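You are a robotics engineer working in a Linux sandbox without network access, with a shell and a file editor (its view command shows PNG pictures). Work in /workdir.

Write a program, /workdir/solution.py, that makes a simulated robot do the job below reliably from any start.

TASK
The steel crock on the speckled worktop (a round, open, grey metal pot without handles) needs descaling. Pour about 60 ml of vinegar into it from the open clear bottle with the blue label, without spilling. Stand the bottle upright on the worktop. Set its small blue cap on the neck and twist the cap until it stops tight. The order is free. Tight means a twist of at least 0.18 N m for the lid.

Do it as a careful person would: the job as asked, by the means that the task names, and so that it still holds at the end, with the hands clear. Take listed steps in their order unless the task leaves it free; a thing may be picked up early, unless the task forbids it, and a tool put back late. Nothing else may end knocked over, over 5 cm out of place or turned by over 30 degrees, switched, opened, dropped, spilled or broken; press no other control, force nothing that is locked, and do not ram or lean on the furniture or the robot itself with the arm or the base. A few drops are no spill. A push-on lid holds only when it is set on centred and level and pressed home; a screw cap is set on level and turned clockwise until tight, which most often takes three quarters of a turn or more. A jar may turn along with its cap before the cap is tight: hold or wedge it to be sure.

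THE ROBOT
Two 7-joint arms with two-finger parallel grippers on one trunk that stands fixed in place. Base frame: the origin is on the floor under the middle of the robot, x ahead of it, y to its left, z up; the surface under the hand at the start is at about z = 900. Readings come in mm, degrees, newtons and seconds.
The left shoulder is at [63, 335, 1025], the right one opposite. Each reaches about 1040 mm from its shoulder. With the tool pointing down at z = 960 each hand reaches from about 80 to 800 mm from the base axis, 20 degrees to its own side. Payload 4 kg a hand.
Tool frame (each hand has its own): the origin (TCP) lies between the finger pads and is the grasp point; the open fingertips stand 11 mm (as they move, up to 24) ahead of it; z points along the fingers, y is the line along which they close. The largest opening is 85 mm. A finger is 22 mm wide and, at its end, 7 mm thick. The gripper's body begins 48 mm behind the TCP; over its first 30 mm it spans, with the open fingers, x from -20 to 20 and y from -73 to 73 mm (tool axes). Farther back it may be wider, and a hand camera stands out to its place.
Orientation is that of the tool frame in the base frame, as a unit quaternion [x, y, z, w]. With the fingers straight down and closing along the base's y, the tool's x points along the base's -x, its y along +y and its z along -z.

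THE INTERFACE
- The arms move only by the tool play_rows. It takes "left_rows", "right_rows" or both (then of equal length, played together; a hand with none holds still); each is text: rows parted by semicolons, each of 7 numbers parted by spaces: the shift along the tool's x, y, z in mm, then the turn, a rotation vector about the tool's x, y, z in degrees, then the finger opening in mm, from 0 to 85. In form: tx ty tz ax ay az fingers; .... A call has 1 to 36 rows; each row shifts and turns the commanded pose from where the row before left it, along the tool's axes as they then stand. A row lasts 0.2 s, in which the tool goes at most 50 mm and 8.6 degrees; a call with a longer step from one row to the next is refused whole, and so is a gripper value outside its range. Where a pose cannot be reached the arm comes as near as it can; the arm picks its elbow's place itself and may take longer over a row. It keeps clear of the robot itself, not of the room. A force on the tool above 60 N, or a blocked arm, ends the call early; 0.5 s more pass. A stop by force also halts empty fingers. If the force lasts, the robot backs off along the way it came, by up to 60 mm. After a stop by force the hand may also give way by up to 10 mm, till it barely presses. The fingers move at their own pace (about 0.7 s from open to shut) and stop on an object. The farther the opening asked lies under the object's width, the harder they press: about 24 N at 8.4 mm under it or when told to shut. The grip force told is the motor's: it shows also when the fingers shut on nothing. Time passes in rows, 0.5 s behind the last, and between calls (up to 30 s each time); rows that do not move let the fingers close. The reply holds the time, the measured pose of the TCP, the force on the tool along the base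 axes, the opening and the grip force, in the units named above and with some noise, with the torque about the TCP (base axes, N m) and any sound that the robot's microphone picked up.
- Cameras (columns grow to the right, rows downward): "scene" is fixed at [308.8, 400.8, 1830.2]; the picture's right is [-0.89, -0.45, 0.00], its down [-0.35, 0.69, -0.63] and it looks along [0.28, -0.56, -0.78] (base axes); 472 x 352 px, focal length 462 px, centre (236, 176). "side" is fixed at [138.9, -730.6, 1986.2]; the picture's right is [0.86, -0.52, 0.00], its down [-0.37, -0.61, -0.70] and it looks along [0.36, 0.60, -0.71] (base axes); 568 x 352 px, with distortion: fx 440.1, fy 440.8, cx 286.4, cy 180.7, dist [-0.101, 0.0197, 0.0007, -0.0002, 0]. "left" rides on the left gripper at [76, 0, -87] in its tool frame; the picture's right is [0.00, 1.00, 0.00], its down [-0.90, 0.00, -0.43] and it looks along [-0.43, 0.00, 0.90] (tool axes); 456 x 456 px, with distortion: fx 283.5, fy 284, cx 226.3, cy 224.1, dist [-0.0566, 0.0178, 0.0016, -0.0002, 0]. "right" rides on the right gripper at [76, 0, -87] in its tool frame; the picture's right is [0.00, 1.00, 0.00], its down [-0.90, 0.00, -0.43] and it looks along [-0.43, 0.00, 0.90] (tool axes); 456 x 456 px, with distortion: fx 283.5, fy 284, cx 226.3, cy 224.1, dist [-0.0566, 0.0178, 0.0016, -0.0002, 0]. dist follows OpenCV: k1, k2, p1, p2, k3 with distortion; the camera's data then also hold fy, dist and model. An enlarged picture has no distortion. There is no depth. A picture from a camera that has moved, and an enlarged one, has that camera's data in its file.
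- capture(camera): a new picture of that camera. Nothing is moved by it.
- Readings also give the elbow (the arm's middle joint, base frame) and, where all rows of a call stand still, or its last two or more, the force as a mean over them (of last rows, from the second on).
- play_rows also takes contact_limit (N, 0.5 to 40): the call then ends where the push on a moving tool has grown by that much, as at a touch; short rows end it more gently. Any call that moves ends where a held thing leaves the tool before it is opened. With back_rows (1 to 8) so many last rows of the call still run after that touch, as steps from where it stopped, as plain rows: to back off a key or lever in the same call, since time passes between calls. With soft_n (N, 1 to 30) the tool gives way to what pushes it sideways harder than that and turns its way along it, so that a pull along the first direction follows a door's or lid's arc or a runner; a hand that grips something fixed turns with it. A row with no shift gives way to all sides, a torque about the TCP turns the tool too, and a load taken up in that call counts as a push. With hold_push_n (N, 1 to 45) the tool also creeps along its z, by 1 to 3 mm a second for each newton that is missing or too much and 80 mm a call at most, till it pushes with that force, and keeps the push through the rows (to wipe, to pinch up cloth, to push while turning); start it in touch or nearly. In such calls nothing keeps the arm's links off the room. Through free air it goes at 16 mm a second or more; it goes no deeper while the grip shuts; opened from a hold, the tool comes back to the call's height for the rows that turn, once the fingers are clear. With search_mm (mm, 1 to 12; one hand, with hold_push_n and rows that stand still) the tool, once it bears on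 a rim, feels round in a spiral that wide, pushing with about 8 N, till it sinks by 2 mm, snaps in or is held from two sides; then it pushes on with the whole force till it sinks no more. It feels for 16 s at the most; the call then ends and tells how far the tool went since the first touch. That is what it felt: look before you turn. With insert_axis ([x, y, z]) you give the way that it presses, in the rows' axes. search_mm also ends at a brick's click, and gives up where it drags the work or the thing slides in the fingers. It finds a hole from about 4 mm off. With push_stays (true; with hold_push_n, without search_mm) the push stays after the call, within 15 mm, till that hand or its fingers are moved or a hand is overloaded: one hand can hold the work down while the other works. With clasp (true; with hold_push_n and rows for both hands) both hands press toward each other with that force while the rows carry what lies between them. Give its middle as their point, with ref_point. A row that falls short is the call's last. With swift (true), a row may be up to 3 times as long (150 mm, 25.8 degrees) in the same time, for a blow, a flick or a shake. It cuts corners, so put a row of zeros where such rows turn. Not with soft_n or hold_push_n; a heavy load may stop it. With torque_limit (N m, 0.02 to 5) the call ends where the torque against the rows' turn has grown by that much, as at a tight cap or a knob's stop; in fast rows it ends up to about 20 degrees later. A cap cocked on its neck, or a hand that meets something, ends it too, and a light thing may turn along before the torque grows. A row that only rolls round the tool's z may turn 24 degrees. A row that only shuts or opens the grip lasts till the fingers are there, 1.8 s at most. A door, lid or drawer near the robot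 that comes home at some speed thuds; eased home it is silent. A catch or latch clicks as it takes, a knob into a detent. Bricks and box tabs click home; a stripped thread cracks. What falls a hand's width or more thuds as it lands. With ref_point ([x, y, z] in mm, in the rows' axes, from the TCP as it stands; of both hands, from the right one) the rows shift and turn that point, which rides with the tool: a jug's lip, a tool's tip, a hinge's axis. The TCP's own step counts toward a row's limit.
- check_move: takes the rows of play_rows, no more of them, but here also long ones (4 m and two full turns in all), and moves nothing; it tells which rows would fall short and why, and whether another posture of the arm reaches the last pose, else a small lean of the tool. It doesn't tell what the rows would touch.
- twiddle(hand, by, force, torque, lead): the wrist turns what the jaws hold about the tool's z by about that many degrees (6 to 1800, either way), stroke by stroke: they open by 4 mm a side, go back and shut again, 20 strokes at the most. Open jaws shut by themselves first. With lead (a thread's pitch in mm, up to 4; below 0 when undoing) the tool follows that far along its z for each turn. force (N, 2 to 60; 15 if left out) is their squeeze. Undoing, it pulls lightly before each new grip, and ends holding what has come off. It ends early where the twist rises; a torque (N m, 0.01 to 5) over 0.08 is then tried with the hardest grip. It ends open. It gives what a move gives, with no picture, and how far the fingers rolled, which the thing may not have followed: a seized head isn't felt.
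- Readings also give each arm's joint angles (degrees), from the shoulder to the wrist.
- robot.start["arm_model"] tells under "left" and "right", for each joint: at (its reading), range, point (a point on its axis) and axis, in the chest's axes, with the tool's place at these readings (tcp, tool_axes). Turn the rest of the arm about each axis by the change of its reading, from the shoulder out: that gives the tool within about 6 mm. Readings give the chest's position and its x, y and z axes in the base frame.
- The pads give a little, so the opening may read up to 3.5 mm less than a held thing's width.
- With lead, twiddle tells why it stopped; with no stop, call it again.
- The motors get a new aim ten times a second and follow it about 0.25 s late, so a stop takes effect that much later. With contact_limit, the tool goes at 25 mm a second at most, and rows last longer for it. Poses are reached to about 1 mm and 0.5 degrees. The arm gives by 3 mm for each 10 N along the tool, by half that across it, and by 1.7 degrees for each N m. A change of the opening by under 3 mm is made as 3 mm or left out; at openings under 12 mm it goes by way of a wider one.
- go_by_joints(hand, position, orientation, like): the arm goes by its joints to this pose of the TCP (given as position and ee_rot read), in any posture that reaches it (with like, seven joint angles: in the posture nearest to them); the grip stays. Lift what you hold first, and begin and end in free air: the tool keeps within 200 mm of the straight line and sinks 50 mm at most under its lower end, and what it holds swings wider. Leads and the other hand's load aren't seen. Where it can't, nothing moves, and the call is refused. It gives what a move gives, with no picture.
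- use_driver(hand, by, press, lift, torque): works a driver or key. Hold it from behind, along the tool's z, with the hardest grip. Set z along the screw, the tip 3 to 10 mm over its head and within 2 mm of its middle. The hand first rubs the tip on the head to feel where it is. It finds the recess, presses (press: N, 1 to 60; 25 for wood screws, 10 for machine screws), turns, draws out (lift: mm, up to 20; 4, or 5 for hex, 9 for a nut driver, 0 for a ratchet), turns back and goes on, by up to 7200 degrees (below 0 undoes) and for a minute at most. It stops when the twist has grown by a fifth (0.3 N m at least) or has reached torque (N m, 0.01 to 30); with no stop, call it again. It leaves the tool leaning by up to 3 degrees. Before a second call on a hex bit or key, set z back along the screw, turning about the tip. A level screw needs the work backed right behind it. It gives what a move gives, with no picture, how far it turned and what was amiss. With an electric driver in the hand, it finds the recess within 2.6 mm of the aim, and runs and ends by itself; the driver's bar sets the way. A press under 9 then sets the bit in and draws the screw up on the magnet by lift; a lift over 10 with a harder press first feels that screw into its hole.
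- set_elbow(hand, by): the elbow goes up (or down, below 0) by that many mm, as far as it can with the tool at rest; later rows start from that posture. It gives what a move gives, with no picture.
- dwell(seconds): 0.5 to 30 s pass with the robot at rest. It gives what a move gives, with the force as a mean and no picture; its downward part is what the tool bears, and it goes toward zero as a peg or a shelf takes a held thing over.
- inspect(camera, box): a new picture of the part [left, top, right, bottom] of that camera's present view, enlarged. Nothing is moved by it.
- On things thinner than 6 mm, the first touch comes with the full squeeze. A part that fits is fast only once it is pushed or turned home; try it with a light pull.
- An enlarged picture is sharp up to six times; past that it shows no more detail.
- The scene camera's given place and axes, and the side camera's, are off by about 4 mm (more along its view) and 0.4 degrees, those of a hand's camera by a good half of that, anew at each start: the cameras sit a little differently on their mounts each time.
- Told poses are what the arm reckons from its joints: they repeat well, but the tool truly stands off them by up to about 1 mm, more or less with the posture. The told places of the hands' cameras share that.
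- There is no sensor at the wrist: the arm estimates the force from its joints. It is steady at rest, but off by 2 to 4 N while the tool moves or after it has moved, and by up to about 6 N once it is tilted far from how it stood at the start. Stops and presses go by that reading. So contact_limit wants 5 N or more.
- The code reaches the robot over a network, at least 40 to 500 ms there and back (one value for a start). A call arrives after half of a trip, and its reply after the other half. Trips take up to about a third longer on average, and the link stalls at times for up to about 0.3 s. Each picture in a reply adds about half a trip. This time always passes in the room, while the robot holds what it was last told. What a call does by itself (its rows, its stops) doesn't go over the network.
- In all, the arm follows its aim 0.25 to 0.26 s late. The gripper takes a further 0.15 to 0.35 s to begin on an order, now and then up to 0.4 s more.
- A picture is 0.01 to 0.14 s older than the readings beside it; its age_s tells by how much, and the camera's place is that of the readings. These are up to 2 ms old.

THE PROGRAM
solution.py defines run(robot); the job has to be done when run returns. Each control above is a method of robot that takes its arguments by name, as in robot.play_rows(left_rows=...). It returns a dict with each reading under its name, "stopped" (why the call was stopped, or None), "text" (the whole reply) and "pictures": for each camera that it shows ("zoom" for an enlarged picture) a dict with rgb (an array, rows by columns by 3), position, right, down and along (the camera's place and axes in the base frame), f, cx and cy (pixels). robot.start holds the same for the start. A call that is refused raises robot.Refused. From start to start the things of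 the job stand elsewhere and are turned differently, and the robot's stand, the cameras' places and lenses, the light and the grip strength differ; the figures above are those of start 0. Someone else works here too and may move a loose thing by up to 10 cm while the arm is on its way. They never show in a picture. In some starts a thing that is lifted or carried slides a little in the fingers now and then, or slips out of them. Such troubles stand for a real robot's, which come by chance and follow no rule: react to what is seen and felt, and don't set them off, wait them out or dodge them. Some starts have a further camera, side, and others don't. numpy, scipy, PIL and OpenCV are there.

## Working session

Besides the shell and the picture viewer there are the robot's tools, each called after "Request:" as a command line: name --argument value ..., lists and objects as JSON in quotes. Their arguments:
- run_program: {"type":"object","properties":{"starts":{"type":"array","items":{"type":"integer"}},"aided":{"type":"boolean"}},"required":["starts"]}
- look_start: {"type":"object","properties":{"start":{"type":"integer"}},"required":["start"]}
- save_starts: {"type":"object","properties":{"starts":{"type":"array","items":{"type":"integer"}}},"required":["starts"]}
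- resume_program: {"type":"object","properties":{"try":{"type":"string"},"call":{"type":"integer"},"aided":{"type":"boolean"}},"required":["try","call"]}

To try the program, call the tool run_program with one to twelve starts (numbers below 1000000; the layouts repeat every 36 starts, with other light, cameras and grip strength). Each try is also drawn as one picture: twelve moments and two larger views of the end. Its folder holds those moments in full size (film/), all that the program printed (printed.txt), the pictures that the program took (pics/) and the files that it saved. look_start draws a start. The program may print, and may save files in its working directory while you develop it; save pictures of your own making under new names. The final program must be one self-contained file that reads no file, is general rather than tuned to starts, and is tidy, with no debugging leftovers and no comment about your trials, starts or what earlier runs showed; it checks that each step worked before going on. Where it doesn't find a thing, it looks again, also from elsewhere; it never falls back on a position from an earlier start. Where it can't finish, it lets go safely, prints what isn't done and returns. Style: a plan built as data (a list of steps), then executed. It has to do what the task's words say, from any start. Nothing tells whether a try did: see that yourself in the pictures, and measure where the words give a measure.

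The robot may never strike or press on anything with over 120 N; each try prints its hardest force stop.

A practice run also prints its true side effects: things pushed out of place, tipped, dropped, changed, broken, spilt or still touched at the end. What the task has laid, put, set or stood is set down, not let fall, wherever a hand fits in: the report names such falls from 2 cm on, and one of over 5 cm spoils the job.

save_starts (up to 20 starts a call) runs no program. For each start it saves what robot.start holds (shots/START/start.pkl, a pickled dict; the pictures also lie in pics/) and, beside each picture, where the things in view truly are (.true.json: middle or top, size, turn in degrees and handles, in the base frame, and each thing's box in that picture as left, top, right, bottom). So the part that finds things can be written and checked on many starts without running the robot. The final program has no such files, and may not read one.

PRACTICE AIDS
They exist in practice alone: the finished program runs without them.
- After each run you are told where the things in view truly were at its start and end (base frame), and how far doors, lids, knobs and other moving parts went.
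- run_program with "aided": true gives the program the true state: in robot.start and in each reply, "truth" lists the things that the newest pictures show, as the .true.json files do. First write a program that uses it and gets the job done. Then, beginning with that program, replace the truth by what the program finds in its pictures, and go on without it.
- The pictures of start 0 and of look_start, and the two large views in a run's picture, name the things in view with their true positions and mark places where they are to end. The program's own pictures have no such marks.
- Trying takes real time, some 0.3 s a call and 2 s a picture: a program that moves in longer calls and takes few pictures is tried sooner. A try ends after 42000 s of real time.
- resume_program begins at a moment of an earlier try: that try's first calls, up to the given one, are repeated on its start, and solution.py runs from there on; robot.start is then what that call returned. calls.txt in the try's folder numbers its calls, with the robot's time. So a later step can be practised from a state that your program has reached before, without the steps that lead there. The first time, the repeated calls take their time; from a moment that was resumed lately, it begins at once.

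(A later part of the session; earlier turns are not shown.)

```bash
cd /workdir; for s in 2160 2199 2237 2275 2314 2355 2395 2435; do echo "=== $s $(grep choose_holder runs/017_start$s/diag.txt | tail -1)"; sed -n '/== pour/,/== stand/p' runs/017_start$s/diag.txt | grep -E "crock|NO VIEW|REFUSED" | grep -v == | awk '{ if ($2=="guesses") printf "%s:%s ", $1, substr($4,3,4); else if ($2=="sight") printf "%s%s%s%s | ", substr($5,1,1),$6,$7,$8; else printf "%s | ",$0}'; echo; grep -E "__init__|NO VIEW|REFUSED|SHORT|TRUE MOVE|set_down" runs/017_start$s/diag.txt | cut -c1-330; done
```

```text
=== 2160 29 choose_holder left safe 0.73 -90.0 -45.0 -1.0 35.0
47:0.61 T[3.56.5] | 49:0.66 T[3.57.] | 51:0.32 53:0.21 54:0.18 F[3.57.] | 56:0.50 58:0.49 59:0.21 T[3.57.] | 63:0.43 65:0.19 66:0.20 T[3.57.] | 
29 __init__ 327.0 228.0 [[790.0, -570.0, 111.0, 95.0], [530.0, -800.0, 69.0, 95.0], [630.0, -800.0, 68.0, 95.0], [475.0, -435.0, 59.0, 95.0], [445.0, -800.0, 57.0, 95.0]] true [630.0, -568.0, 900.0] [473.0, -407.0, 944.0]
79 set_down [ 505.2 -169.5    0.3] 0.0 35.0 tcp [ 504.3 -170.   958.9]
=== 2199 32 choose_holder left safe 0.73 -60.0 -45.0 -1.0 35.0
49:0.97 T[-2.-3.5] | 51:0.97 T[-1.5-3.5] | 53:0.95 T[-1.5-3.] | 57:0.65 T[-2.5-3.] | 
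32 __init__ 317.0 273.0 [[795.0, -515.0, 101.0, 95.0], [515.0, -800.0, 98.0, 95.0], [615.0, -790.0, 91.0, 95.0], [830.0, -800.0, 64.0, 95.0], [465.0, -540.0, 63.0, 95.0], [420.0, -760.0, 62.0, 95.0]] true [630.0, -518.0, 900.0] [473.0, -522.0, 944.0]
72 set_down [ 502.  -180.     0.1] -75.0 35.0 tcp [ 501.8 -179.2  958.1]
=== 2237 23 choose_holder left safe 0.73 -15.0 -30.0 -1.0 35.0
40:0.79 T[1.1.5] | 44:0.57 46:0.30 47:0.28 T[1.1.5] | 
23 __init__ 282.0 273.0 [[745.0, -510.0, 110.0, 95.0], [510.0, -800.0, 103.0, 95.0], [405.0, -780.0, 79.0, 95.0], [605.0, -750.0, 69.0, 95.0], [420.0, -490.0, 64.0, 95.0]] true [580.0, -518.0, 900.0] [423.0, -471.0, 944.0]
62 set_down [ 467.  -180.     0.1] -30.0 35.0 tcp [ 468.2 -179.7  957.4]
=== 2275 23 choose_holder left safe 0.73 -105.0 -75.0 -1.0 35.0
42:0.93 T[-3.-0.5] | 44:0.93 T[-3.-0.5] | 48:0.64 T[-4.-0.5] | 
23 __init__ 277.0 273.0 [[745.0, -515.0, 110.0, 95.0], [510.0, -800.0, 104.0, 95.0], [405.0, -775.0, 80.0, 95.0], [610.0, -755.0, 65.0, 95.0], [425.0, -570.0, 62.0, 95.0]] true [580.0, -518.0, 900.0] [423.0, -547.0, 944.0]
63 set_down [ 462. -330.    0.] -60.0 35.0 tcp [ 462.1 -329.6  958.7]
=== 2314 80 choose_holder left safe 0.73 -15.0 -15.0 -1.0 35.0
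93:0.96 T[1.0.] | 95:0.85 T[1.-0.5] | 99:0.47 101:0.20 102:0.20 T[1.-0.5] | 
23 __init__ 382.0 323.0 [[570.0, -780.0, 122.0, 95.0], [870.0, -505.0, 91.0, 95.0], [895.0, -415.0, 68.0, 95.0], [780.0, -485.0, 64.0, 95.0], [875.0, -740.0, 64.0, 95.0], [465.0, -700.0, 61.0, 95.0], [510.0, -500.0, 61.0, 95.0], [835.0, -395.0, 61.0, 95.0], [665.0, -685.0, 57.0, 95.0], [795.0, -430.0, 56.0, 95.0]] true [680.0, -
43 set_down [ 680.2 -126.     0. ] -15.0 35.0 tcp [ 681.1 -126.6  990.9]
61 set_down [ 679.6 -127.     0. ] -15.0 35.0 tcp [ 678.9 -126.1  991.4]
78 set_down [ 678.2 -124.2    0. ] -15.0 35.0 tcp [ 677.9 -124.4  992. ]
114 set_down [ 567.  -130.     0.2] -30.0 35.0 tcp [ 567.5 -131.2  957.9]
=== 2355 31 choose_holder left safe 0.73 -30.0 -30.0 -1.0 35.0
48:0.84 T[-3.5-5.5] | 50:0.48 52:0.27 53:0.26 T[-3.5-5.5] | 57:0.31 59:0.20 60:0.24 F[-3.5-5.5] | 62:0.31 64:0.23 65:0.20 F[-3.5-5.5] | 67:0.32 69:0.23 70:0.23 F[-3.5-5.5] | 73:0.51 75:0.53 76:0.27 T[-3.5-5.5] | 
31 __init__ 382.0 323.0 [[570.0, -785.0, 125.0, 95.0], [865.0, -505.0, 91.0, 95.0], [790.0, -455.0, 71.0, 95.0], [895.0, -420.0, 71.0, 95.0], [880.0, -740.0, 66.0, 95.0], [515.0, -420.0, 64.0, 95.0], [460.0, -700.0, 57.0, 95.0], [820.0, -390.0, 57.0, 95.0], [670.0, -690.0, 57.0, 95.0]] true [680.0, -468.0, 900.0] [523.0, -403.0,
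89 set_down [487.  -30.    0.2] -75.0 35.0 tcp [487.2 -30.1 963.1]
=== 2395 21 choose_holder left safe 0.73 -45.0 -15.0 1.0 35.0
39:0.94 T[-2.5-1.5] | 41:0.94 T[-2.5-2.] | 45:0.93 T[-2.5-2.] | 
21 __init__ 332.0 323.0 [[545.0, -800.0, 140.0, 95.0], [800.0, -475.0, 110.0, 95.0], [660.0, -695.0, 64.0, 95.0], [470.0, -245.0, 64.0, 95.0], [420.0, -705.0, 62.0, 95.0], [835.0, -725.0, 56.0, 95.0]] true [630.0, -468.0, 900.0] [473.0, -226.0, 944.0]
58 set_down [437.  -30.    0.4] -90.0 155.0 tcp [436.5 -29.3 958.2]
=== 2435 50 choose_holder left safe 0.73 15.0 0.0 -1.0 35.0
65:0.95 T[2.5.5] | 67:0.81 T[2.55.] | 71:0.17 73:0.17 74:0.23 F[2.55.] | 77:0.34 79:0.26 80:0.28 T[2.55.] | 
27 __init__ 372.0 273.0 [[840.0, -525.0, 107.0, 95.0], [540.0, -800.0, 102.0, 95.0], [640.0, -760.0, 72.0, 95.0], [705.0, -735.0, 62.0, 95.0], [535.0, -505.0, 57.0, 95.0]] true [680.0, -518.0, 900.0] [523.0, -489.0, 944.0]
48 set_down [595.8  56.5   0. ] -75.0 35.0 tcp [594.9  56.3 979. ]
92 set_down [ 557.  -130.     0.2] 0.0 35.0 tcp [ 556.1 -129.3  966.7]
```

```bash
cd /workdir; ls; ls src dev; wc -l src/*; cat build.sh
```

```text
bak
build.sh
dev
mont.py
pics
runs
shots
solution.py
src
start0
summ.py
v
dev:
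base.py
dry.py
e1.py
e2.py
e3.py
e4.py
e5.py
e6.py
e7.py
kin.py
layouts.py
lib.py
mock.py
pk.py
ps.py
showlog.py
slips.py
t1.py
t2.py
t3.py
t4.py
t5.py
t6.py
t7.py
tile.py
v1.py
v10.py
v2.py
v3.py
v4.py
v5.py
v6.py
v7.py
v8.py
v9.py
w1.py
w2.py
wet.py
wrap.py
x1.py

src:
core.py
picture.py
plan.py
rig.py
steps.py
vision.py
  396 src/core.py
   82 src/picture.py
   74 src/plan.py
  106 src/rig.py
  531 src/steps.py
  173 src/vision.py
 1362 total
#!/bin/sh
cd /workdir; cat src/core.py src/picture.py src/vision.py src/rig.py src/plan.py src/steps.py "$@" > solution.py
```

```bash
cd /workdir; cat src/core.py
```

```text
"""Pour 60 ml of vinegar into the steel crock, stand the bottle up and screw its cap on.

One hand (the holder) takes the bottle from the side, reads the level with its camera and tilts
the bottle to the angle at which 60 ml less stay in it. The other hand (the helper) watches the
crock, then fetches the cap and twists it on while the holder steadies the bottle.
Lengths are in mm, angles in degrees, places in the base frame.
"""
from collections import Counter, namedtuple
from functools import cached_property

import cv2
import numpy as np
from scipy import ndimage, optimize
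from scipy.spatial.transform import Rotation

# The things.
TOP = 900.0
BOTTLE_R, BOTTLE_H, MOUTH_R = 26.5, 186.0, 13.0
RING_R, RING_LOW, RING_HIGH = 15.5, 165.0, 168.5
LABEL_HIGH = 84.0
CAP_R, CAP_H = 15.3, 16.0
CROCK_R, CROCK_H = 58.0, 125.0
CLUTTER_H = 95.0
SIZE = {"bottle": (BOTTLE_R, BOTTLE_H), "crock": (CROCK_R, CROCK_H), "cap": (CAP_R, CAP_H)}

# The cap's lower edge over the worktop: on the bottle's rim, and sunk onto the thread.
CAP_ON_RIM, CAP_SEATED = BOTTLE_H, 175.0

# The vinegar: ml in the upright bottle by level, and ml that stay in it by tilt.
WANTED_ML = 60.0
ML_BY_LEVEL = [10, 44, 116], [0, 66, 206]
TILT_BY_ML = [0, 2, 7, 14, 31, 41, 61, 98, 134, 168, 192, 206], [102, 100, 98.3, 96, 93.5, 92, 90, 87, 84, 81, 78, 75]

# The furniture, from the worktop's front edge and the sink's near edge.
WORKTOP_DEPTH = 596.0
CABINET_FROM, CABINET_Z = 285.0, 1465.0
TAP_FROM, TAP_SIDE, TAP_Z = 325.0, 210.0, 1270.0

# How the bottle and the cap are held and carried.
GRIP_PITCH, GRIP_HEIGHT = 10.0, 58.0
LOW_LIFT, HIGH_LIFT = 35.0, CROCK_H + 30
READY_ROLL, FULL_ROLL = 60.0, 106.0
OPEN, CAP_OPEN, CAP_LOOSE, SHUT = 85.0, 56.0, 44.0, 0.0
CAP_HOVER, STROKE = 45.0, 120.0

UP = np.array([0.0, 0.0, 1.0])
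OTHER = {"left": "right", "right": "left"}
SIDE = {"left": 1.0, "right": -1.0}
CAMERA_AT = np.array([76.0, 0.0, -87.0])
CAMERA_TILT = 25.4


class Failed(Exception):
    """A step could not be done; `back` names the step to go on from, if not the usual one."""

    def __init__(self, why, back=None):
        super().__init__(why)
        self.back = back


# ---------------------------------------------------------------- geometry

def unit(v):
    v = np.asarray(v, float)
    return v / np.linalg.norm(v, axis=-1, keepdims=True)


def heading(yaw):
    a = np.radians(yaw)
    return np.stack([np.cos(a), np.sin(a), np.zeros_like(a)], -1)


def bearing(v):
    return np.degrees(np.arctan2(v[..., 1], v[..., 0]))


def apart(a, b):
    """The level distance between places."""
    return np.hypot(a[..., 0] - b[..., 0], a[..., 1] - b[..., 1])


def at_height(xy, z):
    xy = np.asarray(xy, float)
    return np.stack(np.broadcast_arrays(xy[..., 0], xy[..., 1], z), -1)


def tool_axes(yaw, pitch, roll=0.0):
    """Fingers toward `yaw`, `pitch` below level; the camera is on top at a roll of 0."""
    pitch, roll = np.radians(pitch)[..., None], np.radians(roll)[..., None]
    z = heading(yaw) * np.cos(pitch) - UP * np.sin(pitch)
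    top = heading(yaw) * np.sin(pitch) + UP * np.cos(pitch)
    x = top * np.cos(roll) + np.cross(z, top) * np.sin(roll)
    return np.stack(np.broadcast_arrays(x, np.cross(z, x), z), -1)


def turn_between(a, b):
    """The turn from axes a to axes b, as a rotation vector in a's own frame."""
    return Rotation.from_matrix(np.swapaxes(a, -1, -2) @ b).as_rotvec(degrees=True)


def between(p0, axes0, p1, axes1, t):
    turn = Rotation.from_rotvec(turn_between(axes0, axes1) * t, degrees=True).as_matrix()
    return p0 + (p1 - p0) * t, axes0 @ turn


def steps_for(p0, axes0, p1, axes1, shift, turn):
    far = np.linalg.norm(p1 - p0, axis=-1).max() / shift
    round_ = np.linalg.norm(turn_between(axes0, axes1), axis=-1).max() / turn
    return int(max(1, np.ceil(far), np.ceil(round_)))


def looking(eye, target, roll):
    """The tool's pose with its camera at `eye` and the target in view, well clear of the fingers."""
    dip = np.degrees(np.arctan2(eye[..., 2] - target[..., 2], apart(eye, target)))
    axes = tool_axes(bearing(target - eye), dip + (15 - CAMERA_TILT) * np.cos(np.radians(roll)), roll)
    return eye - axes @ CAMERA_AT, axes


class Grip:
    """Where the bottle sits in the holder, and the holder's poses that follow from it."""
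    AXIS = tool_axes(0.0, GRIP_PITCH).T @ UP

    def __init__(self, height=GRIP_HEIGHT):
        self.height = height

    def point(self, height):
        """A point on the bottle's axis, in the tool's frame."""
        return np.multiply.outer(height - self.height, self.AXIS)

    def balls(self):
        return self.point(np.array([27.0, 60, 92, 122, 148, 172])), np.array([27.0, 27, 27, 22, 16, 16])

    def roll_for(self, tilt):
        lean = np.radians(GRIP_PITCH)
        return np.degrees(np.arccos((np.cos(np.radians(tilt)) - np.sin(lean) ** 2) / np.cos(lean) ** 2))

    def upright(self, xy, yaw, lift=0.0, back=0.0):
        """The pose with the bottle's foot `lift` above xy, or `back` from there."""
        return at_height(xy, TOP + lift + self.height) - heading(yaw) * back, tool_axes(yaw, GRIP_PITCH)

    def approach(self, xy, yaw):
        """The open hand's way to a standing bottle: high and far, near, before it, round it."""
        return [self.upright(xy, yaw, lift, back) for lift, back in ((165, 110), (95, 55), (0, 55), (0, 0))]

    def carry(self, p, axes, xy, yaw, lift):
        """The way from a pose to over xy, with the bottle's foot `lift` above the worktop."""
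        return [self.upright(p, bearing(axes[..., 2]), lift), self.upright(xy, yaw, lift)]

    def beside(self, crock, yaw, side):
        """Where the bottle is upright before it is rolled toward the crock."""
        return crock + heading(yaw + 90.0 * side) * 155.0 + heading(yaw) * 15.0

    def pouring(self, crock, yaw, side, roll):
        """The pose, rolled to one side, with the lip over the crock's middle."""
        axes = tool_axes(yaw, GRIP_PITCH, side * roll)
        axis = axes @ self.AXIS
        outward = unit(axis * [1, 1, 0])
        under = unit(axis * axis[..., 2:] - UP)
        tilt = np.degrees(np.arccos(axis[..., 2]))
        lip = at_height(crock, TOP + CROCK_H + np.interp(tilt, [60, 75, 90], [52, 34, 22]))
        lip = lip - outward * np.interp(tilt, [60, 80], [22, 9])[..., None]
        return lip - under * MOUTH_R - axes @ self.point(BOTTLE_H), axes


def pinching(foot, yaw, pitch=90.0):
    """The helper's pose round a level cap, with the fingertips just over its lower edge."""
    axes = tool_axes(yaw, pitch)
    return foot + UP * (9.5 + 11 * np.abs(np.cos(np.radians(pitch))))[..., None] - 15 * axes[..., 2], axes


def over_ring(bottle, yaw, pitch):
    """The helper's pose from which the ring on the bottle's neck shows beside the held cap."""
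    axes = tool_axes(yaw, pitch)
    return at_height(bottle, TOP + RING_HIGH) - axes @ [15.0, 0.0, 78.0], axes


# ---------------------------------------------------------------- the arms and the room

def hand_balls(opening):
    """Balls that cover the gripper, its camera and the wrist's camera housing."""
    w = opening / 2
    balls = np.array([
        [0, 0, -135, 44], [0, 0, -92, 42], [-42, 0, -95, 20], [76, 0, -87, 22], [55, 0, -108, 16],
        [52, 25, -162, 28], [52, -25, -162, 28], [0, 46, -64, 24], [0, -46, -64, 24],
        [0, w + 14, -38, 18], [0, -w - 14, -38, 18], [0, w + 2, -12, 12], [0, -w - 2, -12, 12],
        [0, w + 2, 8, 11], [0, -w - 2, 8, 11]], float)
    return balls[:, :3], balls[:, 3]


class Arm:
    """Kinematics of one arm, for many postures at once."""
    LINKS = [(1, 3, 0.3, 50), (1, 3, 0.55, 50), (1, 3, 0.8, 52), (3, 5, 0.0, 68), (3, 5, 0.25, 50),
             (3, 5, 0.5, 48), (3, 5, 0.75, 50), (5, 6, 0.0, 60), (5, 6, 0.4, 46), (5, 6, 0.75, 44)]

    def __init__(self, start, name):
        model, chest = start["arm_model"][name], np.array(start["chest axes"]).T
        origin = np.array(start["chest position"])
        self.axis = unit(np.array(model["axis"]) @ chest.T)
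        self.point = np.array(model["point"]) @ chest.T + origin
        self.zero = np.array(model["at"])
        self.low, self.high = np.array(model["range"]).T
        self.tcp = chest @ model["tcp"] + origin
        self.axes = Rotation.from_matrix(chest @ np.array(model["tool_axes"]).T).as_matrix()
        self.cross = [np.cross(np.eye(3), a) for a in self.axis]
        self.random = np.random.default_rng(0)

    def forward(self, q):
        """The tool's place and axes, and each joint's axis and place."""
        angle = np.radians(np.atleast_2d(q) - self.zero)
        sin, cos = np.sin(angle)[..., None, None], np.cos(angle)[..., None, None]
        turn, shift = np.tile(np.eye(3), (len(angle), 1, 1)), np.zeros((len(angle), 3))
        axes, points = [], []
        for i, k in enumerate(self.cross):
            axes.append(turn @ self.axis[i])
            points.append(turn @ self.point[i] + shift)
            turn = turn @ (np.eye(3) + sin[:, i] * k + (1 - cos[:, i]) * (k @ k))
            shift = points[-1] - turn @ self.point[i]
        return turn @ self.tcp + shift, turn @ self.axes, np.stack(axes, 1), np.stack(points, 1)

    def follow(self, q, p, axes, rounds=2, free=(1,) * 7):
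        """Least motion of the free joints from q to a pose, as the arm itself moves; and what is missing."""
        for left in range(rounds, -1, -1):
            tcp, now, joint_axes, points = self.forward(q)
            twist = np.cross(now, axes, axis=-2).sum(-1) / 2
            away = np.einsum("...ij,...ij->...", now, axes) < 1
            twist[away] = unit(twist[away] + 1e-6)
            error = np.hstack([(p - tcp) / 300, twist])
            if not left:
                return q, np.linalg.norm(error, axis=1) * 300
            jac = np.concatenate([np.cross(joint_axes, tcp[:, None] - points) / 300, joint_axes], 2) * np.c_[list(free)]
            square = jac.transpose(0, 2, 1) @ jac + 1e-4 * np.eye(6)
            step = (jac @ np.linalg.solve(square, error[..., None]))[..., 0]
            q = q + np.degrees(step / np.maximum(1, 2 * np.abs(step).max(1, keepdims=True)))

    def slack(self, q):
        """Degrees to the nearest joint limit."""
        return np.minimum(q - self.low, self.high - q).min(-1)

    def seeds(self, count):
        """Varied postures with the elbow up, to start the search for a pose from."""
        low, high = [-80, 5, -80, 30, -170, -110, -170], [80, 60, 80, 130, 170, 110, 170]
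        return self.random.uniform(low, high, (count, 7))

    def balls(self, q, opening, load=None):
        """Centres and radii of balls that cover the arm, the hand and what it holds."""
        tcp, axes, _, points = self.forward(q)
        local, radii = hand_balls(opening)
        if load is not None:
            local, radii = np.vstack([local, load[0]]), np.r_[radii, load[1]]
        links = np.stack([points[:, a] * (1 - t) + points[:, b] * t for a, b, t, _ in self.LINKS], 1)
        centres = np.concatenate([links, tcp[:, None] + local @ axes.transpose(0, 2, 1)], 1)
        return centres, np.r_[[link[3] for link in self.LINKS], radii]


def box_gap(points, low, high):
    out = np.maximum(np.array(low) - points, points - np.array(high))
    return np.linalg.norm(np.maximum(out, 0), axis=-1) + np.minimum(out.max(-1), 0)


class Room:
    """What an arm has to keep clear of: furniture, upright cylinders and the other arm."""

    def __init__(self, front, sink, cylinders=(), balls=None, floor=TOP):
        far = 1e4
        self.front, self.sink, self.floor, self.cylinders, self.balls = front, sink, floor, list(cylinders), balls
        self.boxes = [([front + WORKTOP_DEPTH - 20, -far, 0], [far, far, far]),
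                      ([front + CABINET_FROM, -far, CABINET_Z], [far, far, far]),
                      ([front + TAP_FROM, sink + TAP_SIDE, 0], [far, sink + TAP_SIDE + 90, TAP_Z]),
                      ([-far, -far, 0], [-150, far, far]), ([-far, -55, 0], [15, 55, far]),
                      ([-far, -60, 1460], [45, 60, far])]

    def gap(self, centres, radii):
        """The least free space round each set of balls; less is needed over the bare top."""
        x, y, z = np.moveaxis(centres, -1, 0)
        gap = np.hypot(np.maximum(self.front - 40 - x, 0), np.maximum(z - self.floor, 0)) + 20
        for low, high in self.boxes:
            gap = np.minimum(gap, box_gap(centres, low, high))
        for cx, cy, radius, height in self.cylinders:
            out, above = np.hypot(x - cx, y - cy) - radius, z - TOP - height
            gap = np.minimum(gap, np.hypot(np.maximum(out, 0), np.maximum(above, 0)) + 8)
        if self.balls is not None:
            others, sizes = self.balls
            square = (centres ** 2).sum(-1)[..., None] - 2 * centres @ others.T + (others ** 2).sum(-1)
            gap = np.minimum(gap, (np.sqrt(np.maximum(square, 0)) - sizes).min(-1) - 15)
        return (gap - radii).min(-1)


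def safety(arm, q, room, opening, load=None):
    """1 and more is ample room and joint range, 0 is none."""
    centres, radii = arm.balls(q, opening, load)
    outer = slice(7, None)
    own = np.linalg.norm(centres[:, outer, None] - centres[:, None, :2], axis=-1).min(-1) - 50
    base = np.hypot(np.linalg.norm(centres[:, outer, :2] - arm.point[0, :2], axis=-1),
                    np.maximum(centres[:, outer, 2] - arm.point[1, 2], 0)) - 60
    gap = np.minimum(room.gap(centres, radii), (np.minimum(own, base) - radii[outer]).min(-1))
    reach = apart(centres[:, outer], arm.point[0]).max(-1)
    return np.min([(gap - 10) / 15, (arm.slack(q) - 2) / 10, (950 - reach) / 60], 0)


class Routes:
    """Many candidate routes of one arm, grown together and thinned out as they go."""

    def __init__(self, arm, q):
        self.arm, self.q = arm, np.atleast_2d(np.array(q, float))
        self.p, self.axes = arm.forward(self.q)[:2]
        self.safe, self.cost = np.full(len(self.q), 1.5), np.zeros(len(self.q))
        self.notes = {"trace": np.zeros((len(self.q), 0, 7))}

    def __len__(self):
        return len(self.q)

    def __getitem__(self, name):
        return self.notes[name]

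    def keep(self, index):
        self.q, self.p, self.axes = self.q[index], self.p[index], self.axes[index]
        self.safe, self.cost = self.safe[index], self.cost[index]
        self.notes = {name: value[index] for name, value in self.notes.items()}
        return self

    def fork(self, **choices):
        """Branch every route over all combinations of these choices."""
        for name, values in choices.items():
            values, count = np.array(values, float), len(self)
            self.keep(np.repeat(np.arange(count), len(values)))
            self.notes[name] = values[np.tile(np.arange(len(values)), count)]
        return self

    def worth(self):
        return np.minimum(self.safe, 1) + 0.2 * np.minimum(self.safe, 1.5) - self.cost

    def best(self, count):
        return self.keep(np.argsort(-self.worth())[:count])

    def clear_of(self, room, opening, load, missing):
        """Keep the routes that have reached their pose and stand free in this room."""
        now = np.where(missing < 2, safety(self.arm, self.q, room, opening, load), -1)
        self.safe, self.cost = np.minimum(self.safe, now), self.cost + np.maximum(1.5 - now, 0) / 50
        return self.keep(self.safe > 0)

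    def traced(self):
        self.notes["trace"] = np.concatenate([self["trace"], self.q[:, None]], 1)
        return self

    def jump(self, p, axes, room, opening=OPEN):
        """Begin at these poses, each route keeping the swivel of its upper arm."""
        if not len(self):
            return self
        p, axes = np.broadcast_to(p, self.p.shape), np.broadcast_to(axes, self.axes.shape)
        q, missing = self.arm.follow(self.q, p, axes, 20, free=(1, 1, 0, 1, 1, 1, 1))
        self.q, self.p, self.axes = (q + 180) % 360 - 180, p, axes
        self.notes["posture"] = self.q
        elbow = self.arm.forward(self.q)[3][:, 3]
        self.cost = self.cost + np.maximum(1330 - elbow[:, 2], 0) / 1500 + (self.q[:, 1] < 0) * 0.2
        return self.clear_of(room, opening, None, missing).traced()

    def go(self, goals, room, opening=OPEN, load=None):
        """Go on along straight lines through the goals."""
        self.notes["to"] = np.stack([np.broadcast_to(p, self.p.shape) for p, _ in goals], 1)
        self.notes["to_axes"] = np.stack([np.broadcast_to(axes, self.axes.shape) for _, axes in goals], 1)
        for leg in range(len(goals)):
            left = steps_for(self.p, self.axes, self["to"][:, leg], self["to_axes"][:, leg], 30, 9) if len(self) else 0
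            while left and len(self):
                self.p, self.axes = between(self.p, self.axes, self["to"][:, leg], self["to_axes"][:, leg], 1 / left)
                q, missing = self.arm.follow(self.q, self.p, self.axes)
                self.cost = self.cost + np.abs(q - self.q).max(1) / 2500
                self.q, left = q, left - 1
                self.clear_of(room, opening, load, missing)
            self.traced()
        return self

    def winner(self):
        """The best route's notes, or None."""
        if not len(self):
            return None
        best = np.argmax(self.worth())
        return {"safe": self.safe[best], "worth": self.worth()[best], **{name: value[best] for name, value in self.notes.items()}}


def joint_path(arm, q0, q1, room, opening, attempt=0):
    """Postures from q0 to q1, straight in the joints or by way of one more posture."""
    rng = arm.random
    vias = (q0 + q1) / 2 + np.vstack([np.zeros(7), rng.normal(0, 1, (600, 7)) * rng.uniform(10, 50, (600, 1))])
    t = np.linspace(0, 1, 13)[:, None, None]
    paths = np.concatenate([q0 + (vias - q0) * t, (vias + (q1 - vias) * t)[1:]])
    ends = safety(arm, np.array([q0, q1]), room, opening).min()
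    safe = safety(arm, paths[1:-1].reshape(-1, 7), room, opening).reshape(-1, len(vias)).min(0)
    length = np.linalg.norm(vias - q0, axis=1) + np.linalg.norm(vias - q1, axis=1)
    best = np.argmax(np.minimum(safe, 1.2) - np.abs(length - length[0] - 40 * attempt) / 200)
    if safe[best] < min(0.2, ends - 0.1):
        return None
    hops = []
    for a, b in [(q0, q1)] if best == 0 else [(q0, vias[best]), (vias[best], q1)]:
        count = int(np.ceil(np.abs(b - a).max() / 50))
        hops += [a + (b - a) * (i + 1) / count for i in range(count)]
    return hops
```

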